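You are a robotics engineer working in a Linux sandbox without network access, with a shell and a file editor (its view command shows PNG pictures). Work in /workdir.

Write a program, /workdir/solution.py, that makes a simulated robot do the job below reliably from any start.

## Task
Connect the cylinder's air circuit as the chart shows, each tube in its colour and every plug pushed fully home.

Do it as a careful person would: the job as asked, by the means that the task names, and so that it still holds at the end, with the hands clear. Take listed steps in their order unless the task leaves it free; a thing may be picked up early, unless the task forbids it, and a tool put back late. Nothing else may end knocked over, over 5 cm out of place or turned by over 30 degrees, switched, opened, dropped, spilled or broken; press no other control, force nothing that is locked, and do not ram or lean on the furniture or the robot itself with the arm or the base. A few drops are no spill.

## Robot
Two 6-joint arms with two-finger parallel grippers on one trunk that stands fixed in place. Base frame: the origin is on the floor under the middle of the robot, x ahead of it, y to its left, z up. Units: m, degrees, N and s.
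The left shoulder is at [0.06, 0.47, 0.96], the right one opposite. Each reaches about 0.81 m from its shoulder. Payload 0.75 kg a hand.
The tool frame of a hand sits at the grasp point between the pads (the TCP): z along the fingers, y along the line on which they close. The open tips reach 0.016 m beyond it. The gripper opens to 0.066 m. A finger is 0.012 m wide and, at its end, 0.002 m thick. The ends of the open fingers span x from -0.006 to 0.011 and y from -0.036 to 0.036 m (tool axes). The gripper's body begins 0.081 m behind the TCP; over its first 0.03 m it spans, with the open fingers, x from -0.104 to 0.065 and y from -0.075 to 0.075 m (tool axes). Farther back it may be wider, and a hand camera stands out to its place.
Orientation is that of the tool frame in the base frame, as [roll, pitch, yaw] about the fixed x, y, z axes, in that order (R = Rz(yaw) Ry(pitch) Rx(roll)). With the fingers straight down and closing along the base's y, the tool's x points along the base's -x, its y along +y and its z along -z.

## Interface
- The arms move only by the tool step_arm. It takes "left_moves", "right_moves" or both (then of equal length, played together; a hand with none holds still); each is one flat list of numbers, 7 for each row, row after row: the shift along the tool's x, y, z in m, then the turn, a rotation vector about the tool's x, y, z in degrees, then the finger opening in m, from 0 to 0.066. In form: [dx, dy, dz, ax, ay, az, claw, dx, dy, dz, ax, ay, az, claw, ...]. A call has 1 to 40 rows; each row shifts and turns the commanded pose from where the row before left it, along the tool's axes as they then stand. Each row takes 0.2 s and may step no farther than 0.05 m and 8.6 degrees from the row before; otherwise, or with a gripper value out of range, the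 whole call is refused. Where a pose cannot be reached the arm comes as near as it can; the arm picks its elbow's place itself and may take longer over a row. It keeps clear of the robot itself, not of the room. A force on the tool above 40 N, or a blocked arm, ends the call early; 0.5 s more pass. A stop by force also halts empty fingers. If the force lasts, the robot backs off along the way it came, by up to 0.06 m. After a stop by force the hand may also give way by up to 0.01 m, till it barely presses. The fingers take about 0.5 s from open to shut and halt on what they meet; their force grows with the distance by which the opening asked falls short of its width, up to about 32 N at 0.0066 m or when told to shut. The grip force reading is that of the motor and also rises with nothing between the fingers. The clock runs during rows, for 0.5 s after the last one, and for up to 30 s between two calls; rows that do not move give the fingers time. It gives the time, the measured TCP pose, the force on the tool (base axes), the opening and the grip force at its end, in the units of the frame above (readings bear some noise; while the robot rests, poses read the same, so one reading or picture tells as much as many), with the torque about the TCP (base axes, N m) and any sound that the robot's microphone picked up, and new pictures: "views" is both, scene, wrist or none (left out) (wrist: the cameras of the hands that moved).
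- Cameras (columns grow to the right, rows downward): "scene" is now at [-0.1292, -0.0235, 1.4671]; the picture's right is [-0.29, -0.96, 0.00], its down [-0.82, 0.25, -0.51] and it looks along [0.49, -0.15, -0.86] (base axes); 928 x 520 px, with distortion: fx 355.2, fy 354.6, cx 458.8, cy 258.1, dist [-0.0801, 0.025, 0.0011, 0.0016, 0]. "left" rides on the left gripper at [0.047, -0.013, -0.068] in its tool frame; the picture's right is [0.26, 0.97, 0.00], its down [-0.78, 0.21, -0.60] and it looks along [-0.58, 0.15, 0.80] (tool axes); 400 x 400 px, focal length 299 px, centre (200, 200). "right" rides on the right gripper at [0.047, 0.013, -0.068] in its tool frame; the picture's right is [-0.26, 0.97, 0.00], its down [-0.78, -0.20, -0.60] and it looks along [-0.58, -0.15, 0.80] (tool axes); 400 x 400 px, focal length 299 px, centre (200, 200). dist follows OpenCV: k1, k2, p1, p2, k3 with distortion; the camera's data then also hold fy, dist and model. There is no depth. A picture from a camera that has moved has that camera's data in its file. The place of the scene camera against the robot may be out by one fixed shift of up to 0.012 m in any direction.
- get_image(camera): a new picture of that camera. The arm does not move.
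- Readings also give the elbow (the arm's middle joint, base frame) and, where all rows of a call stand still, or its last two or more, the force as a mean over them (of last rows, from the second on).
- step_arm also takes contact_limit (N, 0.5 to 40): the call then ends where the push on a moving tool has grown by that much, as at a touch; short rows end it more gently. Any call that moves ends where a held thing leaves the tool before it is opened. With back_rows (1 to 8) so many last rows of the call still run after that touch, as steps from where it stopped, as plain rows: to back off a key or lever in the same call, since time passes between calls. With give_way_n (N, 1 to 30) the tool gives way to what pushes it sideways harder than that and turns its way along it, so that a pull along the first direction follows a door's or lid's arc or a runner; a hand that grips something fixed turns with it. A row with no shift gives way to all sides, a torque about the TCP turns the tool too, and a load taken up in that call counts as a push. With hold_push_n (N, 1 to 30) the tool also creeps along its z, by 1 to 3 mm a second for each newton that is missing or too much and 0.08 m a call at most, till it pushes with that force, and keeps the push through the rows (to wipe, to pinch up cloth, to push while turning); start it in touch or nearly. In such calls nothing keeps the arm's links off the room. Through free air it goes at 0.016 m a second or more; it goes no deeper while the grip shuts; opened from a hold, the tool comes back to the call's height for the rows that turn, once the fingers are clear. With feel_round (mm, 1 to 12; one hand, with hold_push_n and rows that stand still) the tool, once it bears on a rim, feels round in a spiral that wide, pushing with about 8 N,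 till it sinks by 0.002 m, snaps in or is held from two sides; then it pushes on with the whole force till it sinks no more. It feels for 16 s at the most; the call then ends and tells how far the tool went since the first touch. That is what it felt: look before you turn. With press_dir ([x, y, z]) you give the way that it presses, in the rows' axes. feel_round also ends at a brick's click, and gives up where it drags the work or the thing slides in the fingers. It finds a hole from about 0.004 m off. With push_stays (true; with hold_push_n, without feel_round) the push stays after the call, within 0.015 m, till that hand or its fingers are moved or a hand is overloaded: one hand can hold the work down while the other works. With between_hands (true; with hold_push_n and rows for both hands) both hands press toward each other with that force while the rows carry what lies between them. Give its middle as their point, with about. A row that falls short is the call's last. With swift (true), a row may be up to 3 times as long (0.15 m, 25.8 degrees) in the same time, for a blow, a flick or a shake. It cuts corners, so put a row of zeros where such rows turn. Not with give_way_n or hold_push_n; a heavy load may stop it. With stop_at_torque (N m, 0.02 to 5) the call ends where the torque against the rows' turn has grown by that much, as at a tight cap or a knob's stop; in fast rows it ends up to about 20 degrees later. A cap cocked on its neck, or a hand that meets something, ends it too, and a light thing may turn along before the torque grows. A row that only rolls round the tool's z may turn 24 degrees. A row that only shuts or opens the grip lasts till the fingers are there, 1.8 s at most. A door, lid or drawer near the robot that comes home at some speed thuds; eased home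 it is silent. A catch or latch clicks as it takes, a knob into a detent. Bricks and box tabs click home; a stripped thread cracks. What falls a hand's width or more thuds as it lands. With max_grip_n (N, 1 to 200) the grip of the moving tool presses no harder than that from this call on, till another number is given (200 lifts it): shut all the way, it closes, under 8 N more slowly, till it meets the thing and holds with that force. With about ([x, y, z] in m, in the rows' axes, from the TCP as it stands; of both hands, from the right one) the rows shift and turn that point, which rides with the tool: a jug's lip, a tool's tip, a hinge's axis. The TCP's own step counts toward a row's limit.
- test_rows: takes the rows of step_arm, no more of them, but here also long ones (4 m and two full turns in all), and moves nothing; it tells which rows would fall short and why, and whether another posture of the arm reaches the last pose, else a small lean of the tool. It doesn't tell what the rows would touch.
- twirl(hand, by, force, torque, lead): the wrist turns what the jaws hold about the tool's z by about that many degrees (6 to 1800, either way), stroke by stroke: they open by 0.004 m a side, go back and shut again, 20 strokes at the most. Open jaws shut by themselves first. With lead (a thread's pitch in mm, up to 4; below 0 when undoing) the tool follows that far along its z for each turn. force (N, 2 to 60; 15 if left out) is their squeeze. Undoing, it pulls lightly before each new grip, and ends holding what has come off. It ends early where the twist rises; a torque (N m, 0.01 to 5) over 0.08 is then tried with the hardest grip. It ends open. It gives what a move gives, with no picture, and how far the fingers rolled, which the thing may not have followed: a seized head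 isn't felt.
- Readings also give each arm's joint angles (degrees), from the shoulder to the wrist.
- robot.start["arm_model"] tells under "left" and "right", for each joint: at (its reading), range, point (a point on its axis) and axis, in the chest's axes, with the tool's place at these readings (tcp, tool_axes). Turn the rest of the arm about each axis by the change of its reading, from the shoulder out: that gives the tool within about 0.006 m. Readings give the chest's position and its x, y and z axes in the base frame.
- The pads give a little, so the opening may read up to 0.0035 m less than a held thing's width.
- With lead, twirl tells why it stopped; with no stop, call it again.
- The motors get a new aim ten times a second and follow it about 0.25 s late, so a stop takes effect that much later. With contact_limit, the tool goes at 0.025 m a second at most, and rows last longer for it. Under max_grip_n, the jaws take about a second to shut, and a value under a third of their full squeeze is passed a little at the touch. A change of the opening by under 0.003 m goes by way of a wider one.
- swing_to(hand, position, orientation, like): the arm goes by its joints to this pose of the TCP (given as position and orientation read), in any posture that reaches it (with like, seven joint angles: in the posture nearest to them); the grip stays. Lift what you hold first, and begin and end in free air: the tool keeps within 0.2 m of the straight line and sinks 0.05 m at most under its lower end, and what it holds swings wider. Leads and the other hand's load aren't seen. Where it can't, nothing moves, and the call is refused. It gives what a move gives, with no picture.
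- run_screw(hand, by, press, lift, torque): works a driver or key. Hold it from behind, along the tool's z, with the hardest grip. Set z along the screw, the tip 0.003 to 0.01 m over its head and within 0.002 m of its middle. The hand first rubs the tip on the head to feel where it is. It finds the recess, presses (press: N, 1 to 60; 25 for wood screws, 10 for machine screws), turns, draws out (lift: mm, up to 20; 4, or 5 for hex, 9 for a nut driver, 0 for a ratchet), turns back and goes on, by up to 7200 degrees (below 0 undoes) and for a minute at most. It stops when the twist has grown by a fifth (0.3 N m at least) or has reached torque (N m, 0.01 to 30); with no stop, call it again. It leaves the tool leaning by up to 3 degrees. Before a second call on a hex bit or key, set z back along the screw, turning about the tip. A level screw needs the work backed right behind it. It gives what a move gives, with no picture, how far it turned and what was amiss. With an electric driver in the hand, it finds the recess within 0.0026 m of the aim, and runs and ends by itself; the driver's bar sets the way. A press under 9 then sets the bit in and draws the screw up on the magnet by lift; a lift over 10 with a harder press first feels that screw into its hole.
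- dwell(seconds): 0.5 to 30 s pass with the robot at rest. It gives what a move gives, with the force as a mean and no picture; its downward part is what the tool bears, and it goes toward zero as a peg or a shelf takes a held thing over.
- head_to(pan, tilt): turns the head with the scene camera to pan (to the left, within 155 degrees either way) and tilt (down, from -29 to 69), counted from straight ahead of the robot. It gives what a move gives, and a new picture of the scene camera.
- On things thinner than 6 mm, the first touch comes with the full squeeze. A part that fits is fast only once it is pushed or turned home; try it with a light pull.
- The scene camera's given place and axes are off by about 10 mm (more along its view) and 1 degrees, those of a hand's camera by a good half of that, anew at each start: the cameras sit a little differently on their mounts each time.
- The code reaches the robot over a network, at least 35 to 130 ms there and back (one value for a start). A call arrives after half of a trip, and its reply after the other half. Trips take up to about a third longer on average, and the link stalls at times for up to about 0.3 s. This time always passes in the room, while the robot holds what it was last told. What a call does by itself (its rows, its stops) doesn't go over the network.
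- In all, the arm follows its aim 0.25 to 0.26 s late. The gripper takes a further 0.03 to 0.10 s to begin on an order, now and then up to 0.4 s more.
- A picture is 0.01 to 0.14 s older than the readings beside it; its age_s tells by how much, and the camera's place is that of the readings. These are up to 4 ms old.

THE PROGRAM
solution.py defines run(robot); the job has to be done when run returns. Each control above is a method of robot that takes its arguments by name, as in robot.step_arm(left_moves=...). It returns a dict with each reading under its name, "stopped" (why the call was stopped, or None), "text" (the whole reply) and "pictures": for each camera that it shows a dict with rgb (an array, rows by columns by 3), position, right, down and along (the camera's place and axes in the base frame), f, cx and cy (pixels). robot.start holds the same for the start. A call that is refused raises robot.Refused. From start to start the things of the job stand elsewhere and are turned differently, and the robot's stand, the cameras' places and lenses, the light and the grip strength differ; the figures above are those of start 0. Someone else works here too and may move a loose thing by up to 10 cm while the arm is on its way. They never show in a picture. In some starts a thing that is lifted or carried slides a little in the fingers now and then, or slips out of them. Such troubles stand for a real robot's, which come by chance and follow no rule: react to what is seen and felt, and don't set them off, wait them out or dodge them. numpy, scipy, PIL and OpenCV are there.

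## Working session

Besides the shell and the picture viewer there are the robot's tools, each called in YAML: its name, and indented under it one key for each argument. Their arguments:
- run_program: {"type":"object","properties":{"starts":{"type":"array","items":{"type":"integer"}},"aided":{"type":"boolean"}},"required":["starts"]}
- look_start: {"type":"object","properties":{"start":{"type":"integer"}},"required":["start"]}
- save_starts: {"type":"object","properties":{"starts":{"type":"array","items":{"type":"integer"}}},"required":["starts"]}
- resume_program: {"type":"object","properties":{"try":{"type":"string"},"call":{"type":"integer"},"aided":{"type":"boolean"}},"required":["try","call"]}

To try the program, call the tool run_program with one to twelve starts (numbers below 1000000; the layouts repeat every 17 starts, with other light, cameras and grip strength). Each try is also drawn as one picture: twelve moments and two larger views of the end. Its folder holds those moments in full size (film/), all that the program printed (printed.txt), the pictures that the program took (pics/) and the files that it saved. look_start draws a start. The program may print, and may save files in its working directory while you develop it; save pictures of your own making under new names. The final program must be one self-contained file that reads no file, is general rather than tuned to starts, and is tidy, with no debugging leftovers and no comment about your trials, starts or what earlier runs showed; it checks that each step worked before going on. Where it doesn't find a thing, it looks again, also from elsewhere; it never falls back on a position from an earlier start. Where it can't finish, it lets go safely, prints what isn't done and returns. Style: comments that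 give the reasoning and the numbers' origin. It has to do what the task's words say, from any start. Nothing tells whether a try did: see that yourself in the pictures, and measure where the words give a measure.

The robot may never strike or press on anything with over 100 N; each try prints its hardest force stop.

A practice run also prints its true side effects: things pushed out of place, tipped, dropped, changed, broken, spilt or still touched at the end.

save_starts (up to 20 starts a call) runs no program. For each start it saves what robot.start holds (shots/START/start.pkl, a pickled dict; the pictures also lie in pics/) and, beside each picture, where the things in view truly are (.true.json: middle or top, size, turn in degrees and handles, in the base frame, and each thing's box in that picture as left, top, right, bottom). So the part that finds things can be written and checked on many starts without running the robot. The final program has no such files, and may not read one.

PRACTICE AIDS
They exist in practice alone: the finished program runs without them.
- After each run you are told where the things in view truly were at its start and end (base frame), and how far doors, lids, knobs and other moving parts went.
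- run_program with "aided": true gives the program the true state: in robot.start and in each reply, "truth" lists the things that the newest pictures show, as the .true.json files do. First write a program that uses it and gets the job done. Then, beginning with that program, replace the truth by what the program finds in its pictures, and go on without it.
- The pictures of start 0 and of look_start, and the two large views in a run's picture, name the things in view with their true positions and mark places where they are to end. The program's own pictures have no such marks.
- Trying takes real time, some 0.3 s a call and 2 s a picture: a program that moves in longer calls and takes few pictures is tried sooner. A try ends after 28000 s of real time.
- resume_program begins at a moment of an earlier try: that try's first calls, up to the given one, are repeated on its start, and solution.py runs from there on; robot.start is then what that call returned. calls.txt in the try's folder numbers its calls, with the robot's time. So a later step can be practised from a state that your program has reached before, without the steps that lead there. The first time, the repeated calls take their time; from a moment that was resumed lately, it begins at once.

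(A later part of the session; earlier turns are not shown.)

```bash
cd /workdir/dev; cat parts/50_hand.py
```

```text
# ---------------------------------------------------------------------------------------------------- The hands

# A port in clear view matches 0.35 to 0.7; what is no port matches up to 0.2.
NO_PORT, LEAST_PORT = 0.2, 0.27
# From right above, a port lies on the picture's border. So it is measured from behind and beside, where it shows
# whole next to the plug. A tube may hang in the way, so each attempt looks from another place and settles for
# a poorer match. As (behind, outward, above, least match), for the plug's tip.
LOOKOUTS = ((0.035, 0.013, 0.018, 0.38), (0.045, -0.016, 0.026, 0.33),
            (0.03, 0.022, 0.014, 0.3), (0.05, 0, 0.03, LEAST_PORT))
# Both arms reach this point with ease, and a plug that hangs there is above all that stands on the board.
MEETING_POINT = np.array([0.33, 0, 0.88])
# The finger gap reads 0 mm on nothing, 1 to 3 on a tube, about 5 on a stem, 11.5 on a sleeve and 13.5 on a nut.
EMPTY_GAP, TUBE_GAP, SLEEVE_GAP, WIDEST_GAP = 0.0005, 0.003, 0.0102, 0.0145


class Hand(Arm):
    """An arm with its camera, and what it can do with a plug."""

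    def __init__(self, robot, hand):
        super().__init__(robot, hand)
        self.outward = 1 if hand == "left" else -1
        given = View(robot.start["pictures"][hand])
        self.camera_place, self.camera_axes = (given.place - self.place) @ self.axes, self.axes.T @ given.axes
        # How far the camera truly sits from its given place, and the single estimates of that.
        self.shift, self.shifts = np.zeros(3), [camera_shift(given, self.place, self.axes, self.gap)]
        # How the board appears to this arm in its plugging posture: shifted by `offset`, turned by `tilt`.
        self.offset, self.tilt = np.zeros(3), NO_TURN
        # The held plug in the tool frame, and how it was grasped.
        self.held, self.grasp = None, None
        # The camera judges distance worst. This is how much farther off it puts a port than it is, as found by feel.
        self.overshoot = 0.0

    def look(self, tilt=NO_TURN):
        """A new view, with a known error of the hand's orientation taken out. It also tells where the hand now is."""
        view = View(self.robot.get_image(camera=self.hand)["pictures"][self.hand])
        self.axes = view.axes @ self.camera_axes.T
        self.place = view.place - self.axes @ self.camera_place
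        self.joints = with_wrist_fixed(self.hand, self.joints, self.place)
        if not self.held and len(self.shifts) < 12:
            # Something dark behind a fingertip spoils an estimate, so the one that most others agree with is taken.
            self.shifts.append(camera_shift(view, self.place, self.axes, self.gap))
            self.shift = min(self.shifts, key=lambda one: sum(min(distance(one, o), 0.002) for o in self.shifts))
            dbg('  shift', mm(self.shifts[-1]), mm(self.shift)) #D
        view.place = self.place + tilt.T @ (view.place + view.axes @ self.shift - self.place)
        view.axes = tilt.T @ view.axes
        return view

    def carry(self, bench, place, axes, height=0.0, step=0.04):
        """Up, across and down to a pose, crossing at `height` or as much higher as clears the bench by 0.02 m."""
        def is_clear(joints):
            return bench.clearance(self.hand, *forward(self.hand, joints)[:2], self.opening) > 0.02

        def plan():
            goal = inverse(self.hand, place, axes, self.joints)
            if goal is None:
                return None
            for level in (height or min(self.place[2], place[2])) + np.arange(0, 0.25, 0.02):
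                up = self.path_to(at_height(self.place, max(self.place[2], level)), self.joints, self.joints, step)
                across = self.path_to(at_height(place, max(place[2], level)), goal, up[-1], step)
                if all(map(is_clear, up[-1:] + across[:-1])):
                    break
            return up + across + self.path_to(place, goal, across[-1], ROW_SHIFT / 2)

        return self.pursue(plan)

    def park(self, bench):
        """Out of the scene camera's way, and of the other arm's."""
        place, axes = np.array([0.3, 0.5 * self.outward, 1.1]), leaning(-30 * self.outward, 10)
        if distance(self.place, place) > 0.03:
            # Down among the plugs there is no room to open wide.
            if self.place[2] > 0.9:
                self.opening = WIDE_OPEN
            if bench:
                self.carry(bench, place, axes, 1.0, 0.048)
            self.swing(inverse(self.hand, place, axes))
            self.set_fingers(WIDE_OPEN)

    def study_fingers(self, openings):
        """Looks at the empty fingers at these openings, and so in front of different things. Gives the last view."""
        for opening in openings:
            self.set_fingers(opening, rows=2)
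            view = self.look()
        return view

    def survey(self, bench):
        """Learns where this arm's readings put the board, from nearly its plugging posture. True if it is seen."""
        # Three ports fit any pose; only more than that are a check.
        centre, most = bench.origin + BOARD_MIDDLE, 3
        self.study_fingers((0.045, 0.025))
        for turn in (0, 15, -15):
            azimuth = self.azimuth_to(centre) + turn
            self.carry(bench, centre - heading(azimuth) * 0.17 + UP * 0.13, leaning(azimuth, 25))
            view = self.study_fingers((WIDE_OPEN,) if turn else (0.025, 0.045, WIDE_OPEN))
            origin, tilt, _ = fit_board(view, bench.origin, self.place, 0.012, 1.5)
            origin, tilt, count = refine_board(view, origin, tilt, self.place)
            dbg('survey', self.hand, 'shift', mm(self.shift), mm(origin - bench.origin), deg(tilt), count) #D
            dbg_pic(view, 'survey', [self.place + tilt @ (origin + p - self.place) for p in PORTS.values()]) #D
            if count > most and distance(origin, bench.origin) < 0.05:
                self.offset, self.tilt, most = origin - bench.origin, tilt, count
            if most > 5:
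                break
        return most > 3

    def look_over(self, bench, spot, far=0.24):
        """A view of the bench round a spot, in the board's frame, from as steeply above as this arm reaches."""
        azimuth = self.azimuth_to(spot)
        # The camera looks 36 degrees farther ahead than the fingers point.
        poses = [(spot - leaning(azimuth, lean + 36)[:, 2] * far, leaning(azimuth, lean)) for lean in (5, 12, 19, 26)]
        self.carry(bench, *next((pose for pose in poses if within_reach(self.hand, *pose)), poses[-1]))
        view = self.look(self.tilt)
        view.place = view.place - self.offset
        return view

    def look_round(self, bench, spot):
        """Like look_over, but from so far that the whole board shows, by which the view is made exact; or None."""
        view = self.look_over(bench, spot, 0.36)
        view.fill_in(self.study_fingers((0.0,)))
        self.park(bench)
        origin, turn, match = fit_board(view, bench.origin, view.place, 0.012, 2)
        dbg('  round', mm(origin - bench.origin), deg(turn), '%.2f' % match) #D
        view.place, view.axes = view.place + bench.origin - origin, turn.T @ view.axes
        # The board matches about 0.6, and less the more of its ports are plugged.
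        return view if match > 0.35 else None

    def see_lying(self, bench, colour, expected, within):
        """The plug that lies within this distance of an expected one, as this hand sees it; or None."""
        view = self.look()
        plug = find_near(view, colour, bench, expected, within, UP)
        if plug:
            # A finger that hides part of the sleeve makes it look thin, and so too far off.
            ray = unit(plug.middle - view.place)
            beyond = (plug.middle - expected.middle) @ ray
            if beyond > 0.7 * within:
                return Plug(plug.middle - ray * beyond, plug.tip)
        return plug

    def see_held(self, view, colour, tilt=NO_TURN):
        """Finds the plug between the fingers anew, as it may have slid. False if none is there."""
        axes = tilt.T @ self.axes
        expected = Plug(self.place + axes @ self.held.middle, axes @ self.held.tip)
        for shift, turn in ((0.002, 4), (0.006, 10)):
            plug, match = fit_plug(view, colour, expected, shift, turn)
            dbg('  held %.2f gap %.4f' % (match, self.gap), seat_text(Plug((plug.middle - self.place) @ axes, plug.tip @ axes))) #D
            if match > 0.3:
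                self.held = Plug((plug.middle - self.place) @ axes, plug.tip @ axes)
                return True
        dbg_pic(view, 'notheld') #D
        return False

    def grip(self, colour, grasp, lift):
        """Shuts the fingers, lifts, and checks that they hold the plug. Lets go if they do not."""
        self.grasp, self.held = grasp, seat(grasp.slant, grasp.flipped)
        self.set_fingers(0.0)
        holds = (EMPTY_GAP if grasp.along else SLEEVE_GAP) < self.gap < WIDEST_GAP
        if holds and lift:
            holds = self.follow([self.nearby(self.place + UP * lift)])
        # Held by its stem or tube, a plug is only fetched out, and need not be measured.
        if holds and (grasp.along or self.see_held(self.look(), colour)):
            return True
        dbg('  missed, gap', self.gap) #D
        self.let_go()
        return False

    def let_go(self):
        """Opens the fingers, no wider than for a grasp, and draws them back."""
        self.held = None
        self.set_fingers(GRASP_OPENING)
        self.draw_back()

    def draw_back(self):
        """Draws the fingers back along themselves, then up."""
        back = self.place - self.axes[:, 2] * 0.035 + UP * 0.01
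        self.follow([self.nearby(back), self.nearby(back + UP * 0.04)])

    def inspect(self, bench, colour, plug, grasp):
        """Looks at a lying plug from above its grasp; gives it as this hand sees it, or None."""
        place, axes = grasp_pose(plug, grasp._replace(along=0))
        self.opening = 0.05
        if not self.carry(bench, place + UP * 0.07, axes, 0.95):
            return None
        # The errors of the scene camera and of this arm's readings may add up to 0.035 m.
        return self.see_lying(bench, colour, plug, 0.035)

    def pick(self, bench, colour, plug, grasp):
        """Takes up a plug that this hand has inspected. False, with the hand empty, if that fails."""
        def pose(plug, grasp):
            # Following a tip that is raised by more than 5 degrees would bring the gripper's motor down on the table.
            tip = unit(heading(bearing(plug.tip)) + UP * np.clip(plug.tip[2], -0.26, 0.09))
            return grasp_pose(Plug(plug.middle, tip), grasp)

        # The fingers are wider open for the close look, so as not to hide the sleeve.
        self.opening = 0.033
        place, axes = pose(plug, grasp._replace(along=0))
        arrived = self.carry(bench, place + UP * 0.022, axes, place[2] + 0.07, 0.025)
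        plug = arrived and self.see_lying(bench, colour, plug, 0.015)
        if not plug:
            return False
        self.opening, place = grasp.opening, pose(plug, grasp)[0]
        heights = (0.009,)
        if grasp.opening < GRASP_OPENING:
            self.set_fingers(grasp.opening)
            heights = (0.02, 0.009)
        return self.reach_down(place, heights) and self.grip(colour, grasp, 0.025)

    def reach_down(self, place, heights):
        """Lowers the open fingers round a plug, halting at these heights over `place`. If they miss, draws back."""
        if not self.reply["stopped"] and all(self.settle(place + UP * height, 0.001, 0.003) for height in heights):
            self.follow([self.nearby(place)], press=0)
            if self.place[2] > place[2] + 0.001 and self.force[2] < 8:
                self.follow([self.nearby(place)], press=2)
        dbg('  down', mm(self.place - place), self.force) #D
        # Any higher, and the fingertips would not reach the plug's axis: they have landed on something.
        if self.place[2] > place[2] + 0.007 or self.reply["stopped"]:
            self.draw_back()
            return False
        # Fingers that bear hard on the table would jam in shutting.
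        if self.force[2] > 10:
            self.follow([self.nearby(self.place + UP * 0.001)], press=0)
        return True

    def drag(self, bench, colour, grasp, drag):
        """Takes a tube by a free stretch and carries that off, so that its plug comes out into the open."""
        place, axes = grasp_pose(grip_on_tube(bench, drag.stretch), grasp)
        self.opening = 0.05
        if not self.carry(bench, place + axes @ [0.015, 0, -0.06], axes, 0.98):
            return
        # Two looks, from either side, show how high the tube runs as well as where.
        views, middle = [], self.place
        for aside in (-0.02, 0.02):
            self.follow([self.nearby(middle + axes[:, 1] * aside)])
            views.append(self.look())
        shift, match = fit_stretch(views, colour, drag.stretch + self.offset)
        dbg('  stretch', mm(shift), '%.2f' % match) #D
        dbg_pic(views[0], 'stretchA', drag.stretch + self.offset + shift, drag.stretch + self.offset); dbg_pic(views[1], 'stretchB', drag.stretch + self.offset + shift, drag.stretch + self.offset) #D
        self.opening, place = grasp.opening, place + self.offset + shift
        # A tube that is found matches about 0.5.
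        if match < 0.3 or not self.settle(place - axes[:, 2] * 0.04, 0.001, 0.003):
            return
        # Its height is still unsure by 10 mm, so the fingers may meet the bench first. They then ease off.
        if not self.creep(self.nearby(place), 0.004, 0.007):
            self.follow([self.nearby(self.place + UP * 0.001)], press=0)
        dbg('  down', mm(self.place - place), self.force) #D
        self.set_fingers(0.0)
        dbg('  shut', self.gap) #D
        for pose in drag.poses:
            # A tube that is caught holds the hand back. At 25 mm that is a pull of 20 N, which may tear a plug out.
            holds = EMPTY_GAP < self.gap < 2 * TUBE_GAP
            if not (holds and self.creep(inverse(self.hand, *pose, self.joints), 0.015, 0.012)):
                dbg('  caught', self.gap, mm(self.place - forward(self.hand, self.wanted)[0]), self.force) #D
                break
            dbg('  dragged', self.gap, mm(self.place - pose[0]), self.force) #D
            dbg_scene('dragged') #D
        self.let_go()

    def see_upright(self, bench, colour, plug, azimuth, within, steady):
        """A plug that hangs or stands near this one, or None. It may swing, so it is seen twice within `steady`."""
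        for look in range(6):
            view, before = self.look(self.tilt), plug
            plug = find_near(view, colour, bench, before, max(within / (1 + look), 0.015), heading(azimuth))
            if not plug or angle_between(plug.tip, -UP) > 45:
                return None
            if look and distance(plug.middle, before.middle) < steady:
                break
            self.wait(0.8)
        return plug

    def take_upright(self, bench, colour, plug, azimuth, slant, stages):
        """Grips a plug that hangs or stands tip down. `stages` are (distance to look from, how far off it may be)."""
        ahead = heading(azimuth)
        for stage, (short, within) in enumerate(stages):
            axes = leaning(azimuth, slant + np.degrees(np.arcsin(-plug.tip @ ahead)))
            place, axes = plug.middle - axes @ seat(slant).middle + (UP * 0.3 - ahead) * short, self.tilt @ axes
            arrived = self.travel(place, axes, 0.015) if stage else self.carry(bench, place, axes)
            plug = arrived and self.see_upright(bench, colour, plug, azimuth, within, 0.002 + short / 20)
            if not plug:
                return False
        place = plug.middle - self.tilt.T @ self.axes @ seat(slant).middle
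        return self.settle(place, 0.001, 0.001) and self.grip(colour, Grasp(0, self.hand, slant), 0)

    def to_tip(self, axes):
        """From the TCP to the held plug's tip, when the tool's axes read so."""
        return self.tilt.T @ axes @ (self.held.middle + self.held.tip * TIP)

    def tip_place(self):
        return self.place + self.to_tip(self.axes)

    def slant(self):
        return np.degrees(np.arctan2(self.held.tip[0], self.held.tip[2]))

    def holds_well(self):
        """Whether the plug still sits so that it can be plugged in: within 8 degrees of the ways that are planned."""
        return self.gap > 0.008 and self.slant() < max(PLUGGING_SLANTS) + 8 and abs(self.held.tip[1]) < 0.14

    def plugging_axes(self, azimuth, dip=0):
        """Tool axes with the held plug pointing down, or the hand dipped from that by some degrees."""
        return self.tilt @ leaning(azimuth, self.slant() - dip)

    def hang(self, bench, point):
        """Lifts the whole tube, brings its free plug to hang at this point, and lets its swinging die down."""
        place, azimuth = hanging_pose(self.hand, point)
        done = self.carry(bench, place, self.plugging_axes(azimuth), 1.15)
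        self.wait(2)
        return done

    def take_over(self, bench, colour, giver):
        """Takes the free plug of the tube that the other hand holds, in mid-air, and then the whole tube."""
        azimuth, stages = self.azimuth_to(MEETING_POINT), ((0.13, 0.12), (0.04, 0.03), (0, 0.02))
        if not giver.hang(bench, MEETING_POINT):
            return False
        if not self.take_upright(bench, colour, Plug(MEETING_POINT, -UP), azimuth, 53, stages):
            return False
        # The hands now change heights, so that the plug which is let go already hangs from its tube.
        if self.travel(at_height(self.place - heading(azimuth) * 0.08, 1.17), self.axes):
            giver.travel(at_height(giver.place, 0.925), giver.axes)
        if self.gap < TUBE_GAP:
            self.let_go()
            return False
        giver.let_go()
        giver.park(bench)
        return True

    def lay_tail(self, bench, site, port):
        """Sets the tube's free plug down beyond a site, from where it then trails toward the port."""
        midway = at_height(0.45 * landing(site) + 0.55 * port, 0.96)
        axes = self.plugging_axes(self.azimuth_to(midway))
        return self.hang(bench, over_landing(site)) and self.travel(midway, axes, 0.015)

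    def lay_at(self, bench, site, grasp, height):
        """Lowers the held plug onto a site. It comes from behind, so that its tube trails. True if it got there."""
        place, axes = grasp_pose(site, grasp)
        starts = [place - site.tip * back + UP * (0.07 + back / 2) for back in (0.1, 0.05, 0)]
        above = next((point for point in starts if within_reach(self.hand, point, axes)), starts[-1])
        if not (self.carry(bench, above, axes, height) and self.travel(place + UP * 0.02, axes)):
            return False
        self.follow([self.nearby(place + UP * 0.004)])
        return True

    def put_down(self, bench, anchor, ways):
        """Lays the held plug where it is well grasped in one of these ways, or else where this hand gets it again."""
        way = Way(0, self.hand, self.grasp.slant, self.grasp.flipped)
        for wanted in (ways, ways_of(self.hand, CARRYING_WAYS)):
            _, site = laying_site(bench, resting_sites(bench, anchor, wanted), way) or (0, None)
            dbg('  put down', site and (mm(site.middle - bench.origin)[:2], round(bearing(site.tip))), self.gap) #D
            # A loose tube is lifted clear of the board; one that is plugged in would not reach so high.
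            if site and self.gap > EMPTY_GAP and self.lay_at(bench, site, Grasp(*way), 0.88 if anchor else 1.1):
                break
        self.let_go()

    def lookout(self, bench, name, azimuth, step, row):
        """Place of the held plug's tip, and dip of the hand, to see a port from a `step` off it (ahead, left, up).

        The tip keeps above whatever stands there. As far as the arm allows, the hand dips until the port
        is `row` pixels inside the picture, whose middle is row 200 at a focal length of 299.
        """
        point = bench.port(name) + rot_z(azimuth) @ step
        point[2] = max(point[2], bench.height(point, 0.012) + 0.006)
        point, port, chosen = point + self.offset, bench.port(name) + self.offset, 0
        for dip in range(0, 19, 3):
            axes = self.plugging_axes(azimuth, dip)
            place, chosen_axes = point - self.to_tip(axes), self.tilt.T @ axes
            if not within_reach(self.hand, place, axes):
                break
            chosen, camera = dip, place + chosen_axes @ (self.camera_place + self.camera_axes @ self.shift)
            _, down, along = (port - camera) @ chosen_axes @ self.camera_axes
            if down / along > (row - 200) / 299:
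                break
        return point, chosen

    def move_tip(self, bench, azimuth, target, dip):
        """Brings the held plug's tip to a place close by, pointing straight down but for the hand's dip.

        With its wrist nearly straight, the hand may swing round by 30 degrees for that. It stays where it is,
        and gives False, if it would then bear on a seated plug, whose top 0.012 m count as soft tube.
        """
        def plan():
            turn = np.cross(self.tilt.T @ self.axes @ self.held.tip, rot_z(azimuth) @ rot_y(dip) @ -UP)
            goal = self.nearby(target - rot_about(turn) @ self.to_tip(self.axes), turn)
            place, axes, _ = forward(self.hand, goal)
            room = bench.clearance(self.hand, place - self.offset, axes, self.opening, -0.003)
            if room < 0: dbg('  room', mm(room), 'swing %d' % (bearing(axes[:, 2]) - azimuth), 'REFUSED' * int(room <= -0.012)) #D
            return [goal] if room > -0.012 else None

        return self.pursue(plan)

    def see_port(self, bench, colour, name, spread, depth, best):
        """Looks at the held plug and the port, and corrects the board's offset by it. Gives the best match so far."""
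        view, expected = self.look(self.tilt), bench.port(name) + self.offset
        if not self.see_held(view, colour, self.tilt):
            return best
        port, match = fit_port(view, expected, spread, depth, name)
        dbg_state(self, 'port', port, view, name=name, match=match, expected=expected, colour=colour) #D
        dbg('  port', name, '%.2f' % match, mm(port - bench.port(name) - self.offset), 'tip', mm(self.tip_place() - port), 'tilt', (mm(self.tilt.T @ self.axes @ self.held.tip)[:2] * 0.057).round(1)) #D
        dbg_pic(view, 'port' + name, [port + heading(a) * 0.0075 for a in range(0, 360, 30)], [self.tip_place()]) #D
        if match < LEAST_PORT:
            return best
        # A partly hidden port still shows its direction well, but not its distance.
        best, ray = max(best, match), unit(port - view.place)
        trust = ((match - NO_PORT) / (best - NO_PORT)) ** 2
        self.offset = port - bench.port(name) - ray * (ray @ (port - expected)) * (1 - trust)
        return best

    def insert(self, bench, colour, name):
        """Pushes the held plug into a port, which is then plugged or doubtful, and lets go. Else it keeps the plug."""
        azimuth, best = approach(bench, self.hand, name, max(self.grasp.slant, self.slant() - 5)), 0
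        for behind, aside, above, least in LOOKOUTS:
            if azimuth is None or not self.holds_well():
                return
            point, dip = self.lookout(bench, name, azimuth, [-behind, aside * self.outward, above], 50)
            axes = self.plugging_axes(azimuth, dip)
            if not self.carry(bench, point - self.to_tip(axes), axes, 0.86):
                return
            # From the survey's posture to this one, the arm's error may have changed by 20 mm.
            best = self.see_port(bench, colour, name, *((0.004, 0.006) if best else (0.013, 0.01)), best)
            closer = self.lookout(bench, name, azimuth, [-0.018, aside * self.outward, 0.007], 32)
            if not (best and self.holds_well() and self.move_tip(bench, azimuth, *closer)):
                continue
            best = self.see_port(bench, colour, name, 0.002, 0.004, best)
            if best < least or not self.move_tip(bench, azimuth, bench.port(name) + self.offset + UP * 0.006, 0):
                continue
            self.see_port(bench, colour, name, 0.0015, 0.0002, best)
            # A plug that has slipped out of the fingers here may have been left standing in the port.
            if (self.find_bore(bench.port(name) + self.offset) and self.push_home()) or self.gap < TUBE_GAP:
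                dbg_state(self, 'seated', bench.port(name) + self.offset) #D
                (bench.plugged if self.snapped else bench.doubtful).add(name)
                self.let_go()
                return

    def find_bore(self, port):
        """From just above a port, lowers the held plug's stem into its bore. If it misses, rises and gives False."""
        sight = rot_z(bearing(self.axes[:, 2]))
        port = port - sight[:, 0] * self.overshoot
        place, self.snapped = port - self.to_tip(self.axes), False
        self.settle(place + UP * 0.004)
        dbg('  settled', mm(self.tip_place() - port)) #D
        self.follow([self.nearby(place - UP * 0.006)], press=0)
        dbg('  touch', mm(self.tip_place() - port), self.force) #D
        dbg_state(self, 'touch', port) #D
        touch = (self.tip_place() - port)[2]
        if touch > -0.004:
            self.feel_round()
            dbg('  felt', mm(self.tip_place() - port), self.force, (self.reply['stopped'] or '')[28:60]) #D
        # In the bore, the tip reads within 1 mm to the side and, as the arm yields, 2.5 +- 2 mm ahead. What
        # sinks three or four times as far out has slid down beside the port.
        ahead, aside, height = (self.tip_place() - port) @ sight
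        sunk, centred = height < max(touch, -0.001) - 0.003, abs(ahead - 0.0025) < 0.007 and abs(aside) < 0.005
        if self.snapped or (sunk and centred):
            return True
        # A stem slides off the collar on the side where it was set down. The bore's mouth forgives about 3 mm.
        if not centred:
            self.overshoot = np.clip(self.overshoot + 0.002 * ahead / np.hypot(ahead, aside), -0.003, 0.003)
            dbg('  overshoot', mm(self.overshoot)) #D
        return not self.draw_up()

    def draw_up(self):
        """Pulls the held plug up, rocking it, until its stem is clear of a bore. False if it stays fast."""
        lever, low = self.to_tip(self.axes), self.place[2]
        for force in (3, 6, 9, 12):
            self.bear(-force, lever, 6)
            dbg('  pull', force, mm(self.place[2] - low), (self.force @ rot_z(bearing(self.axes[:, 2]))).round(1)) #D
            if self.place[2] > low + STEM:
                self.resume()
                self.follow([self.nearby(at_height(self.place, low + 0.045))])
                if not self.command_known:
                    self.swing(self.wanted)
                return True
        return False

    def push_home(self):
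        """Pushes the held plug, which stands in a bore, until it snaps; else draws it out. True if it stays in."""
        lever = self.to_tip(self.axes)
        z0 = self.place.copy() #D

        def push(*steps):
            for force, sway in steps:
                if not self.snapped:
                    self.bear(force, lever, sway)
                    dbg('  bear', force, sway, mm((self.place - z0) @ rot_z(bearing(self.axes[:, 2]))), (self.force @ rot_z(bearing(self.axes[:, 2]))).round(1)) #D

        # The latch takes about 10 N. A plug that needs more is bound by a side force, which swaying frees.
        # Above 18 N it starts to slide in the fingers, so that is kept for one that will not come out either.
        push((9, 0), (12, 0), (12, 9), (15, 9), (18, 9))
        if not self.snapped and self.draw_up():
            return False
        push((12, 9), (17, 9), (22, 6))
        self.bear(0, lever)
        self.resume()
        return True

    def take_seated(self, bench, name, slant):
        """Grips the plug that stands in a port. False if there is none, or if the fingers miss it."""
        plug = Plug(bench.seated(name).middle + self.offset + UP * 0.002, -UP)
        azimuth = approach(bench, self.hand, name, slant)
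        self.opening, self.snapped = GRASP_OPENING, False
        return self.take_upright(bench, PORT_COLOUR[name], plug, azimuth, slant, ((0.035, 0.02), (0.01, 0.012)))

    def push_again(self, bench, name):
        """Tries the gripped plug in its port. If it now snaps, or again cannot be drawn out, it is home."""
        if self.push_home():
            bench.plugged.add(name)
            self.let_go()
        else:
            self.insert(bench, PORT_COLOUR[name], name)

    def press_down(self):
        """Pushes the gripped plug, which is latched already, down to its stop, and lets go."""
        lever = self.to_tip(self.axes)
        for force, sway in ((12, 0), (14, 9), (0, 0)):
            self.bear(force, lever, sway)
        self.resume()
        self.let_go()
```

```bash
cd /workdir/dev; cat parts/40_vision.py
```

```text
# ---------------------------------------------------------------------------------------------------- Vision

# Coloured spots on the board, from the top of port M14: the ports' collars, the button and the main valve's body.
BOARD_MARKS = {
    "blue": np.array(list(PORTS.values())) - UP * 0.003,
    "green": np.array([(50, 186, -1)]) / 1000,
    "teal": np.array([(30, -15, -13), (30, -65, -13), (-5, -22, -13), (-20, -92, -13), (-42, -85, -13)]) / 1000}
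# Coloured spots of the chart's drawing, in mm to the left of the middle of its foot and above it.
CHART_MARKS = {colour: np.array([(h * CHART_LEAN, y, h) for y, h in spots]) / 1000 for colour, spots in {
    "green": [(150, 123)], "teal": [(-58, 63), (-142, 60), (-113, 86)], "yellow": [(23, 127), (-9, 104)],
    "blue": [(142, 155), (183, 121), (42, 53), (-42, 43)],
    "red": [(27, 179), (-31, 158), (-89, 136), (-138, 144)]}.items()}
# A plug's look from afar, as (distance ahead of its middle in mm, distance aside, weight): colour on the sleeve
# and on the tube behind it, none beside them or on the metal ahead. A perfect plug matches 1.5, a bare tube 0.8.
PLUG_PATTERN = np.array([(s, t, 1 / 12) for s in (-2.5, -7, -11.5, -16) for t in (-4, 0, 4)]
                        + [(s, 0, 0.5 / 3) for s in (-23, -27, -31)]
                        + [(s, t, -0.8 / 6) for s in (-3, -9, -15) for t in (-10, 10)]
                        + [(s, t, -0.6 / 5) for s, t in ((4, -4), (4, 4), (7, 0), (11, 0), (16, 0))]
                        + [(s, t, -0.4 / 4) for s in (-24, -29) for t in (-6.5, 6.5)])
# How many points of the plug's edge model lie on its sleeve, and how many on sleeve and stem, which are round.
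SLEEVE_POINTS, ROUND_POINTS = 28, 44
# A tube is traced in steps of about half the radius of its sharpest bend.
TRACE_STEP = 0.008


def lookup(image, pixels):
    """Values of an image at these pixels; zero outside it."""
    flat = np.clip(pixels, -9, 9999).astype(np.float32).reshape(-1, pixels.shape[-2], 2)
    return cv2.remap(image, flat, None, cv2.INTER_LINEAR).reshape(pixels.shape[:-1] + image.shape[2:])


def edge_normals(pixels):
    """From pairs of pixels along edges, the first of each pair and the edge's normal there."""
    return pixels[:, ::2], unit(pixels[:, 1::2] - pixels[:, ::2])[..., ::-1] * [-1, 1]


def edge_pairs(a, b, count):
    """Points spread along the edge from `a` to `b`, each with a point just beyond it that gives the direction."""
    return [a + np.outer([i, i + 0.1], b - a) / (count + 1) for i in range(1, count + 1)]


class View:
    """A picture with its camera, whose place and axes can be corrected by a shift and a turn in its own frame."""

    def __init__(self, picture, shift=(0, 0, 0), turn=NO_TURN):
        axes = np.column_stack([picture[key] for key in ("right", "down", "along")])
        self.place, self.axes = picture["position"] + axes @ shift, axes @ turn
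        self.focal = np.array([picture["f"], picture.get("fy", picture["f"])])
        self.centre = np.array([picture["cx"], picture["cy"]]) - 0.5
        self.distortion = np.array(picture.get("dist", np.zeros(5)), float)
        rgb = picture["rgb"].astype(np.float32)
        # Bench, board and wall are grey, so the nearly grey pixels give the camera's colour cast.
        high = rgb.max(2)
        grey = (high - rgb.min(2) < 0.25 * high) & (high > 70) & (high < 245)
        if grey.sum() > 500:
            rgb /= np.median(rgb[grey] / rgb[grey].mean(1, keepdims=True), 0)
        r, g, b = np.moveaxis(rgb, 2, 0)
        self.rgb, self.light, self.edge_maps = rgb, rgb.max(2), {}
        # Each tint is about zero on grey and on the other colours, and is scaled so that on its own
        # colour it equals the brightness.
        self.tint = {"red": (r - 1.3 * g + 0.3 * b) / 0.8, "yellow": (np.minimum(r, g) - b) / 0.7,
                     "blue": (b - np.maximum(r, g)) / 0.5, "teal": (g - r - np.abs(g - b)) / 0.55,
                     "green": (g - np.maximum(r, b)) / 0.45}

    def fill_in(self, other):
        """Takes over from a second view, from the same place, what the black fingers hide in this one."""
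        hidden = other.light > self.light
        self.rgb = np.where(hidden[..., None], other.rgb, self.rgb) #D
        self.light = np.maximum(self.light, other.light)
        self.tint = {colour: np.where(hidden, other.tint[colour], tint) for colour, tint in self.tint.items()}

    def share(self, colour, blur=0.6):
        """How much of each pixel has this colour, from 0 to 1, whether in light or in shade."""
        return cv2.GaussianBlur(np.clip(self.tint[colour] / (self.light + 8), 0, 1), (0, 0), blur)

    def shares(self, colours, blur, point):
        """The share of each of these colours, blurred by a length that is taken at the distance of `point`."""
        return {colour: self.share(colour, blur / self.pixel_size(point)) for colour in colours}

    def away_from(self, colour):
        """How many pixels each lies from one of this colour. From afar, a tube gives a share of only about 0.3."""
        return cv2.distanceTransform((self.share(colour, 0.4) < 0.17).astype(np.uint8), cv2.DIST_L2, 5)

    def edges(self, blur):
        """Crests of the colour gradient, from 0 to 1, as vectors at twice its angle, so that its sign drops out."""
        if blur not in self.edge_maps:
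            # The square root evens out the grain between light and shade.
            image = cv2.GaussianBlur(np.sqrt(self.rgb + 8), (0, 0), blur)
            x, y = (cv2.Sobel(image, -1, *order) * blur / 8 for order in ((1, 0), (0, 1)))
            size = np.sqrt((x * x + y * y).sum(2)) + 1e-6
            crest = (size / (cv2.dilate(size, np.ones((3, 3))) + 0.02)) ** 2 * size / (size + 0.15)
            doubled = np.dstack([(x * x - y * y).sum(2), 2 * (x * y).sum(2)])
            self.edge_maps[blur] = doubled * (crest / size**2)[..., None]
        return self.edge_maps[blur]

    def project(self, points):
        local = (points - self.place) @ self.axes
        x, y = np.moveaxis(local[..., :2] / np.maximum(local[..., 2:], 1e-3), -1, 0)
        if self.distortion.any():
            k1, k2, p1, p2, k3 = self.distortion
            rr = x * x + y * y
            radial = 1 + rr * (k1 + rr * (k2 + rr * k3))
            x, y = (x * radial + 2 * p1 * x * y + p2 * (rr + 2 * x * x),
                    y * radial + p1 * (rr + 2 * y * y) + 2 * p2 * x * y)
        return np.stack([x, y], -1) * self.focal + self.centre

    def shows(self, pixels, margin=0):
        return np.all((margin <= pixels) & (pixels <= np.array(self.light.shape[::-1]) - 1 - margin), -1)

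    def sample(self, image, points):
        return lookup(image, self.project(points))

    def rays(self, pixels):
        plain = ((pixels - self.centre) / self.focal).reshape(-1, 1, 2)
        flat = cv2.undistortPoints(plain, np.eye(3), self.distortion)[:, 0]
        return unit(np.c_[flat, np.ones(len(flat))] @ self.axes.T)

    def pixel_size(self, point):
        return (point - self.place) @ self.axes[:, 2] / self.focal[0]


def climb(score, spread, stages, firmness, count=600):
    """Parameters near zero that give the best score, found by the cross-entropy method.

    `score` takes rows of parameters and a stage, from coarse to fine. `spread` is how far each
    parameter is expected from zero; straying by that much costs `firmness` of the score.
    """
    random = np.random.default_rng(0)
    mean, scatter = np.zeros(len(spread)), np.eye(len(spread))
    for stage in stages:
        guesses = random.multivariate_normal(mean, scatter, count, method="cholesky")
        value = score(guesses * spread, stage) - firmness * (guesses**2).sum(1)
        best = guesses[np.argsort(-value)[:count // 12]] - mean
        mean, scatter = mean + best.mean(0), 0.75 * best.T @ best / len(best) + 0.25 * scatter
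    return mean * spread


def camera_shift(view, place, axes, gap):
    """How far a hand camera sits from its given place, by the outline of the last 11 mm of the black fingers."""
    front, rear = FINGERTIP + [0, gap / 2, 0]
    outline = [front + [0.0024, 0.0062, -0.011], front + [0, 0.002, 0], front, rear, rear + [-0.0027, 0, -0.011]]
    pairs = np.array([pair for edge in zip(outline, outline[1:], (6, 1, 6, 4)) for pair in edge_pairs(*edge)])
    points = place + np.r_[pairs, pairs[:, ::-1] * [1, -1, 1]].reshape(-1, 3) @ axes.T
    # All that is brighter than 110 is simply not finger.
    light = np.sqrt(np.minimum(cv2.GaussianBlur(view.light, (0, 0), 0.6), 110) / 110)

    def score(shifts, width):
        pixels, outward = edge_normals(view.project(points - (shifts @ view.axes.T)[:, None]))
        return np.mean([lookup(light, pixels + outward * w) - lookup(light, pixels - outward * w)
                        for w in (width / 2, width)], (0, 2))

    return climb(score, np.array([0.005, 0.005, 0.012]), [16] * 3 + [8] * 4 + [4] * 4 + [1.5] * 8, 0.002, 2400)


def marks_match(view, shares, marks, place):
    """Mean share of the right colour at a thing's marks, where `place` carries them from the thing's frame."""
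    return np.concatenate([view.sample(shares[colour], place(spots)) for colour, spots in marks.items()], -1).mean(-1)


def find_marked(view, marks, xs, ys, height, yaws):
    """Match, place and yaw of the thing with these marks, searched for all over the ranges `xs` and `ys`."""
    grid = np.stack(np.meshgrid(np.arange(*xs, 0.004), np.arange(*ys, 0.004), [height]), -1).reshape(-1, 1, 3)
    shares = view.shares(marks, 0.005, grid.mean((0, 1)))
    match = np.array([marks_match(view, shares, marks, lambda spots: grid + spots @ rot_z(yaw).T) for yaw in yaws])
    i, j = np.unravel_index(match.argmax(), match.shape)
    return match[i, j], grid[j, 0], yaws[i]


def find_chart(view, origin):
    """Match, foot and yaw of the chart, which stands behind the board."""
    xs, ys = origin[0] + np.array([0.12, 0.42]), origin[1] + np.array([-0.3, 0.35])
    return find_marked(view, CHART_MARKS, xs, ys, TABLE, range(-12, 13, 2))


def fit_board(view, origin, pivot, shift, turn):
    """Place of port M14, turn about `pivot` that brings the board onto its picture, and how well it matches.

    `shift` and `turn` are the errors to be expected.
    """
    blurs = [0.012] * 3 + [0.008] * 4 + [0.005] * 6 + [0.0035] * 10
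    shares = {blur: view.shares(BOARD_MARKS, blur, origin) for blur in set(blurs)}

    def score(guesses, blur):
        origins, turns = origin + guesses[:, None, :3], Rotation.from_rotvec(guesses[:, 3:]).inv().as_matrix()
        return marks_match(view, shares[blur], BOARD_MARKS, lambda spots: pivot + (origins + spots - pivot) @ turns)

    best = climb(score, np.repeat([shift, np.radians(turn)], 3), blurs, 0.001, 2400)
    return origin + best[:3], rot_about(best[3:]), score(best[None], blurs[-1])[0]


def fit_port(view, port, spread, depth, name=None):
    """Middle of a port's top, from its blue collar and the light ring round its bore, and how well they match.

    It is expected within `spread` of `port` across the line of sight, and within `depth` along it.
    Given its `name`, the rest of the board has to fit round it, so that no neighbour is taken for it.
    """
    around = np.array([heading(a) for a in range(0, 360, 15)])
    ray, side = unit(port - view.place), unit(np.cross(UP, port - view.place))
    sight, reach = np.array([side, np.cross(side, ray), ray]), np.array([spread, spread, depth])
    flanks = np.array([sign * side * COLLAR_RADIUS - UP * down for sign in (-1, 1) for down in (0.002, 0.004, 0.006)])
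    outline = np.r_[around * COLLAR_RADIUS, around * BORE_RING_RADIUS, flanks]
    outward = np.r_[around, -around, np.repeat([-side, side], 3, 0)]
    tubes = cv2.dilate((view.share("red") + view.share("yellow") > 0.35).astype(np.float32), np.ones((3, 3)))

    def contrast(image, places, width, used):
        """How much bluer it is just inside the outline than just outside.

        The picture's border must not count as an edge. What a tube in front hides counts as a faint one.
        """
        inner, outer = (view.project(places[:, None] + outline[used] + outward[used] * w) for w in (-width, width))
        step = (lookup(image, inner) - lookup(image, outer)) * (view.shows(inner) & view.shows(outer))
        return (step + (0.15 - step) * np.maximum(lookup(tubes, inner), lookup(tubes, outer))).mean(1)

    # First the best place on a grid that reaches twice as far as expected, then the exact edges.
    counts = (2 * reach / [0.0008, 0.0008, 0.005] + 0.5).astype(int)
    grid = np.stack(np.meshgrid(*[np.arange(-n, n + 1) * 2 / max(n, 1) for n in counts]), -1).reshape(-1, 3)
    grid = grid[np.linalg.norm(grid, axis=1) <= 2]
    places = port + grid * reach @ sight
    rough = contrast(view.share("blue", 1.2), places, 0.0016, slice(0, None, 2)) - 0.02 * (grid**2).sum(1)
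    if name:
        shares = view.shares(BOARD_MARKS, 0.002, port)
        rough += 2 * marks_match(view, shares, BOARD_MARKS, lambda spots: places[:, None] - PORTS[name] + spots)
    port = places[rough.argmax()]
    used = view.shows(view.project(port + outline), 6)
    # With less than a third of the outline in the picture, the middle would be a guess.
    if used.sum() < 16:
        return port, 0
    tint = cv2.GaussianBlur(view.tint["blue"], (0, 0), 0.6)
    tint /= max(np.percentile(view.sample(tint, port + around * (COLLAR_RADIUS + BORE_RING_RADIUS) / 2), 85), 30)
    port = port + climb(lambda shifts, width: contrast(tint, port + shifts @ sight, width, used),
                        np.minimum(reach, [0.002, 0.002, 0.004]), [0.0012] * 5 + [0.0007] * 12, 0.0005) @ sight
    return port, contrast(view.share("blue"), port[None], 0.0012, used)[0]


def refine_board(view, origin, turn, pivot):
    """Like fit_board, but exact, from single ports in a hand camera's view. The third value is how many agree."""
    layout = np.array(list(PORTS.values()))

    def places(pose):
        return pivot + (pose[:3] + layout - pivot) @ rot_about(pose[3:]).T

    def misses(pose, pixels, seen):
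        # A turn of 0.15 rad weighs as much as a pixel; that only matters if few ports are seen.
        return np.r_[(view.project(places(pose)) - pixels)[seen].ravel(), pose[3:] / 0.15]

    pose = np.r_[origin, rot_vector(turn)]
    for spread in (0.008, 0.003):
        ports, matches = zip(*(fit_port(view, port, spread, spread) for port in places(pose)))
        pixels, seen = view.project(np.array(ports)), np.array(matches) > 0.13
        pose = least_squares(misses, pose, loss="soft_l1", x_scale=0.01, args=(pixels, seen)).x
    agree = seen & (np.linalg.norm(view.project(places(pose)) - pixels, axis=1) < 2)
    return pose[:3], rot_about(pose[3:]), agree.sum()


def plug_model():
    """Pairs of points along a plug's edges, with x toward the eye and z toward the tip: sleeve, stem, hex nut.

    An edge is given by its ends, as (radius in mm, degrees round, mm ahead of the middle), and a number of points.
    """
    r, back, nut, end = np.array([PLUG_RADIUS, -SLEEVE, TIP - STEM, TIP]) * 1000
    sleeve = [(r, 86, 0), (r, 86, back + 3), (4.5, 86, back), (2.8, 86, back)]
    sleeve += [(radius, -angle, ahead) for radius, angle, ahead in reversed(sleeve)] + [(r, 0, 0), sleeve[0]]
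    edges = list(zip(sleeve, sleeve[1:], (8, 2, 1, 0, 1, 2, 8, 3, 3)))
    for side in (-1, 1):
        edges.append(((2.9, 88 * side, nut + 1.5), (2.9, 88 * side, end - 0.6), 6))
        edges.append(((2.4, 0, end), (2.4, 45 * side, end), 2))
    edges += [((7.5, a, ahead), (7.5, a + 60, ahead), 4) for a in (-90, -30, 30) for ahead in (0, nut)]
    edges += [((7.5, a, 0), (7.5, a, nut), 3) for a in (-90, -30, 30, 90)]
    pairs = []
    for *ends, count in edges:
        pairs += edge_pairs(*(heading(angle) * radius + UP * ahead for radius, angle, ahead in ends), count)
    return np.array(pairs) / 1000


PLUG_MODEL = plug_model()


def plug_edges(view, middles, tips, rolls, count=None):
    """Pixels on the edges of plugs in these poses, and the edges' normals there, outward on the sleeve."""
    aside = unit(np.cross(tips, middles - view.place))
    near = np.cross(tips, aside)
    c, s = np.cos(rolls)[:, None], np.sin(rolls)[:, None]
    facing, rolled = np.stack([near, aside, tips], 1), np.stack([c * near + s * aside, c * aside - s * near, tips], 1)
    round_parts, nut = (part.reshape(-1, 3) for part in np.split(PLUG_MODEL[:count], [ROUND_POINTS]))
    return edge_normals(view.project(middles[:, None] + np.concatenate([round_parts @ facing, nut @ rolled], 1)))


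def fit_plug(view, colour, plug, shift, turn):
    """A plug that is expected within `shift` and `turn` of this one, and how well it matches (0.35 to 0.6 if clear).

    The sleeve's colour finds it. Its pitch toward the camera only shows in the nut, so a second fit takes all edges.
    """
    share, size = view.share(colour), view.pixel_size(plug.middle)
    aside = unit(np.cross(plug.tip, plug.middle - view.place))
    across = np.array([aside, np.cross(aside, plug.tip)])

    def poses(guesses):
        sight = np.array([aside, unit(plug.middle - view.place), plug.tip])
        return plug.middle + guesses[:, :3] @ sight, unit(plug.tip + guesses[:, 3:5] @ across), guesses[:, 5]

    def colour_step(guesses, width):
        pixels, outward = plug_edges(view, *poses(guesses), SLEEVE_POINTS)
        outward *= max(width / size, 1.3)
        return (lookup(share, pixels - outward) - lookup(share, pixels + outward)).mean(1)

    def edge_strength(guesses, blur):
        pixels, normals = plug_edges(view, *poses(guesses))
        x, y = np.moveaxis(normals, -1, 0)
        doubled = np.stack([x * x - y * y, 2 * x * y], -1)
        return np.maximum((lookup(view.edges(blur), pixels) * doubled).sum(-1), 0).mean(1)

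    spread = np.r_[np.broadcast_to(shift, 3), np.radians([turn, 3, 1])]
    middles, tips, _ = poses(climb(colour_step, spread, [0.002] * 4 + [0.001] * 8, 0.003)[None])
    plug = Plug(middles[0], tips[0])
    spread = np.r_[0.0005, 0.004, 0.0005, np.radians([1.5, 7, 15])]
    best = climb(edge_strength, spread, [1.6] * 5 + [1.0] * 6 + [0.7] * 12, 0.0005, 1200)[None]
    middles, tips, _ = poses(best)
    return Plug(middles[0], tips[0]), min(edge_strength(best, 0.7)[0], colour_step(best, 0.001)[0])


def find_plugs(view, colour, bench, locate, tips, size):
    """Loose plugs of a colour as (match, plug), the best first.

    `locate` gives the place of a sleeve that is seen along a ray, or None. `tips` are the
    directions in which it may point, and `size` is about what a pixel spans there.
    """
    share = view.share(colour, 0.4)
    for point in bench.fixed_colour(colour):
        if view.pixel_size(point) > 1e-4:
            centre, radius = np.round(view.project(point) * 8).astype(int), int(8 * 0.009 / view.pixel_size(point))
            cv2.circle(share, centre, radius, 0, -1, shift=3)
    # Blurred by 4 mm, a sleeve stands out from its thinner tube.
    blurred = cv2.GaussianBlur(share, (0, 0), np.clip(0.004 / size, 1.2, 12))
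    peaks = np.argwhere((blurred > 0.3) & (blurred == cv2.dilate(blurred, np.ones((5, 5)))))[:, ::-1]
    nudges = np.array([(x, y, 0) for x in range(-4, 5, 2) for y in range(-4, 5, 2)]) @ view.axes.T / 1000
    ahead, aside = PLUG_PATTERN[:, :1] / 1000 + SLEEVE_CENTRE, PLUG_PATTERN[:, 1:2] / 1000
    found, distinct = [], []
    for ray in view.rays(peaks.astype(float)) if len(peaks) else ():
        sleeve = locate(ray)
        if sleeve is None:
            continue
        pattern = tips[:, None] * ahead + unit(np.cross(tips, ray))[:, None] * aside
        match = view.sample(share, sleeve + nudges[:, None, None] + pattern) @ PLUG_PATTERN[:, 2]
        i, j = np.unravel_index(match.argmax(), match.shape)
        sleeve = locate(unit(sleeve + nudges[i] - view.place))
        if sleeve is not None:
            found.append((match[i, j], Plug(sleeve + tips[j] * SLEEVE_CENTRE, tips[j])))
    for match, plug in sorted(found, key=lambda pair: -pair[0]):
        if all(distance(plug.middle, other.middle) > 0.02 for _, other in distinct):
            distinct.append((match, plug))
    return distinct


def find_lying(view, colour, bench):
    """Plugs that lie anywhere on the bench, taken to rest on whatever stands there."""
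    levels = np.arange(PARTS_TOP, TABLE - 0.001, -0.002)

    def resting_on(level, ray):
        return view.place + np.multiply.outer((level + PLUG_RADIUS - view.place[2]) / ray[2], ray)

    def locate(ray):
        if ray[2] > -0.25:
            return None
        # If the ray meets a part's side, the plug overhangs that part's edge. Nothing lies on what is above the ports.
        tops = bench.height(resting_on(levels, ray))
        top = tops[np.argmax(tops >= levels - 0.001)]
        return resting_on(min(top, PARTS_TOP), ray) if top <= PORT_TOP else None

    size = (view.place[2] - TABLE) / max(-view.axes[2, 2], 0.6) / view.focal[0]
    return find_plugs(view, colour, bench, locate, np.array([heading(a) for a in range(0, 360, 10)]), size)


def find_near(view, colour, bench, expected, within, axis):
    """The plug that is seen best within this distance of an expected one, perhaps turned about `axis`; or None."""
    sleeve = sleeve_of(expected)

    def locate(ray):
        place = view.place + ray * (ray @ (sleeve - view.place))
        return place if distance(place, sleeve) < within else None

    tips = np.array([rot_about(axis * np.radians(a)) @ expected.tip for a in range(0, 360, 10)])
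    for rough, plug in find_plugs(view, colour, bench, locate, tips, view.pixel_size(sleeve))[:3]:
        # The colours tell the distance only roughly, so the fit is made twice.
        for depth in (within / 2, 0.004):
            plug, match = fit_plug(view, colour, plug, (0.003, depth, 0.003), 8)
        dbg('  near %.2f %.2f' % (rough, match), mm(plug[0] - expected.middle), 'yaw %.0f->%.0f pitch %.0f' % (bearing(expected.tip), bearing(plug[1]), np.degrees(np.arcsin(plug[1][2])))) #D
        dbg_pic(view, 'near', [plug[0], plug[0] + plug[1] * TIP, plug[0] - plug[1] * SLEEVE], [expected.middle]) #D
        # A bend of tube passes neither test well. A plug passes one of them amply, even if it is partly hidden.
        if (rough > 0.8 and match > 0.25) or (rough > 0.6 and match > 0.33):
            return plug
    dbg_pic(view, 'notfound', [], [expected.middle]) #D
    return None


def trace_tube(views, colour, bench, plug, port=None):
    """The course of the tube that leaves a plug, up to 0.04 m from its end, and how badly each point fits the views.

    Many courses are drawn on step by step, and those are kept that bend least and keep to the colour in all views.
    If the tube is known to end at a `port`, they also have to keep within reach of that.
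    """
    aways = [view.away_from(colour) for view in views]
    lights = [cv2.GaussianBlur(view.light, (0, 0), 1) for view in views]

    def misses(points):
        """Each view that shows a point counts up to 1, at 7 mm off the colour. It takes two to fix a point."""
        total, seen = 0, 0
        for view, away, light in zip(views, aways, lights):
            pixels = view.project(points)
            shown = lookup(light, pixels) > 50
            total += shown * np.minimum(lookup(away, pixels) * view.pixel_size(points) / 0.007, 1)
            seen += shown
        return total + 0.4 * np.maximum(2 - seen, 0) ** 2

    random, tries, kept = np.random.default_rng(0), 24, 1500
    courses, costs = (plug.middle - np.outer([SLEEVE - TRACE_STEP, SLEEVE], plug.tip))[None], np.zeros(1)
    for step in range(int((TUBE_LENGTH - 0.04) / TRACE_STEP)):
        before = unit(courses[:, -1] - courses[:, -2])[:, None]
        ahead = unit(before + random.normal(0, 0.3, (len(courses), tries, 3)))
        points = courses[:, -1:] + ahead * TRACE_STEP
        costs = (costs[:, None] + misses(points) + 1.5 * ((ahead - before) ** 2).sum(2)).ravel()
        best = np.argsort(costs)[:8 * kept]
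        courses, costs = courses[best // tries], costs[best]
        points, ahead = points.reshape(-1, 3)[best], ahead.reshape(-1, 3)[best]
        # A tube neither enters the bench nor runs back along itself.
        costs += 2 * (points[:, 2] < bench.height(points) - 0.003)
        costs += 0.7 * (np.linalg.norm(courses[:, :-2] - points[:, None], axis=2) < 0.012).any(1)
        if port:
            to_go = np.linalg.norm(points - sleeve_of(bench.seated(port)), axis=1)
            costs += 2 * (to_go > TUBE_LENGTH - step * TRACE_STEP)
        # Of the courses that end within 3 mm and head the same way, only the best goes on.
        order = np.argsort(costs)
        firsts = np.unique(np.round(np.c_[points / 0.003, ahead * 1.5])[order], axis=0, return_index=True)[1]
        best = order[np.sort(firsts)[:kept]]
        courses, costs = np.concatenate([courses[best], points[best, None]], 1), costs[best]
    return courses[0, 1:], misses(courses[0, 1:])


def fit_stretch(views, colour, stretch):
    """The shift that lays a stretch of tube on its colour in these views, and how well it then matches."""
    blurs = [0.007] * 4 + [0.004] * 5 + [0.002] * 8
    shares = {blur: [view.shares([colour], blur, stretch.mean(0))[colour] for view in views] for blur in set(blurs)}

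    def score(shifts, blur):
        points = stretch + shifts[:, None]
        return np.mean([view.sample(share, points) for view, share in zip(views, shares[blur])], (0, 2))

    shift = climb(score, np.full(3, 0.012), blurs, 0.01, 1200)
    return shift, score(shift[None], blurs[-1])[0]


def stands_in(view, bench, name):
    """How much of the right colour shows where a port's plug would have its sleeve, give or take 3 mm."""
    steps = (-0.003, 0, 0.003)
    nudges = np.array(list(product(steps, steps, [0])))
    sleeve = bench.port(name) + list(product([0], steps, (0.014, 0.018, 0.022)))
    return view.sample(view.share(PORT_COLOUR[name]), sleeve + nudges[:, None]).mean(1).max()


def shows_plugged(view, bench, name):
    """Whether a plug stands in a port. Its sleeve gives about 0.8; a blue collar or a tube gives at most 0.6."""
    return stands_in(view, bench, name) > 0.68


def gaps_between(view, colour, points):
    """For each two points, the widest break in pixels, up to 30, on the best way between them along this colour."""
    away = view.away_from(colour)
    columns, rows = np.clip(np.round(view.project(np.array(points))), 0, np.array(away.shape[::-1]) - 1).astype(int).T
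    gaps = np.zeros((len(points), len(points)))
    for reach in range(1, 16):
        parts = cv2.connectedComponents((away <= reach).astype(np.uint8))[1][rows, columns]
        gaps += 2 * ((parts[:, None] != parts) | (parts == 0))
    return gaps
```

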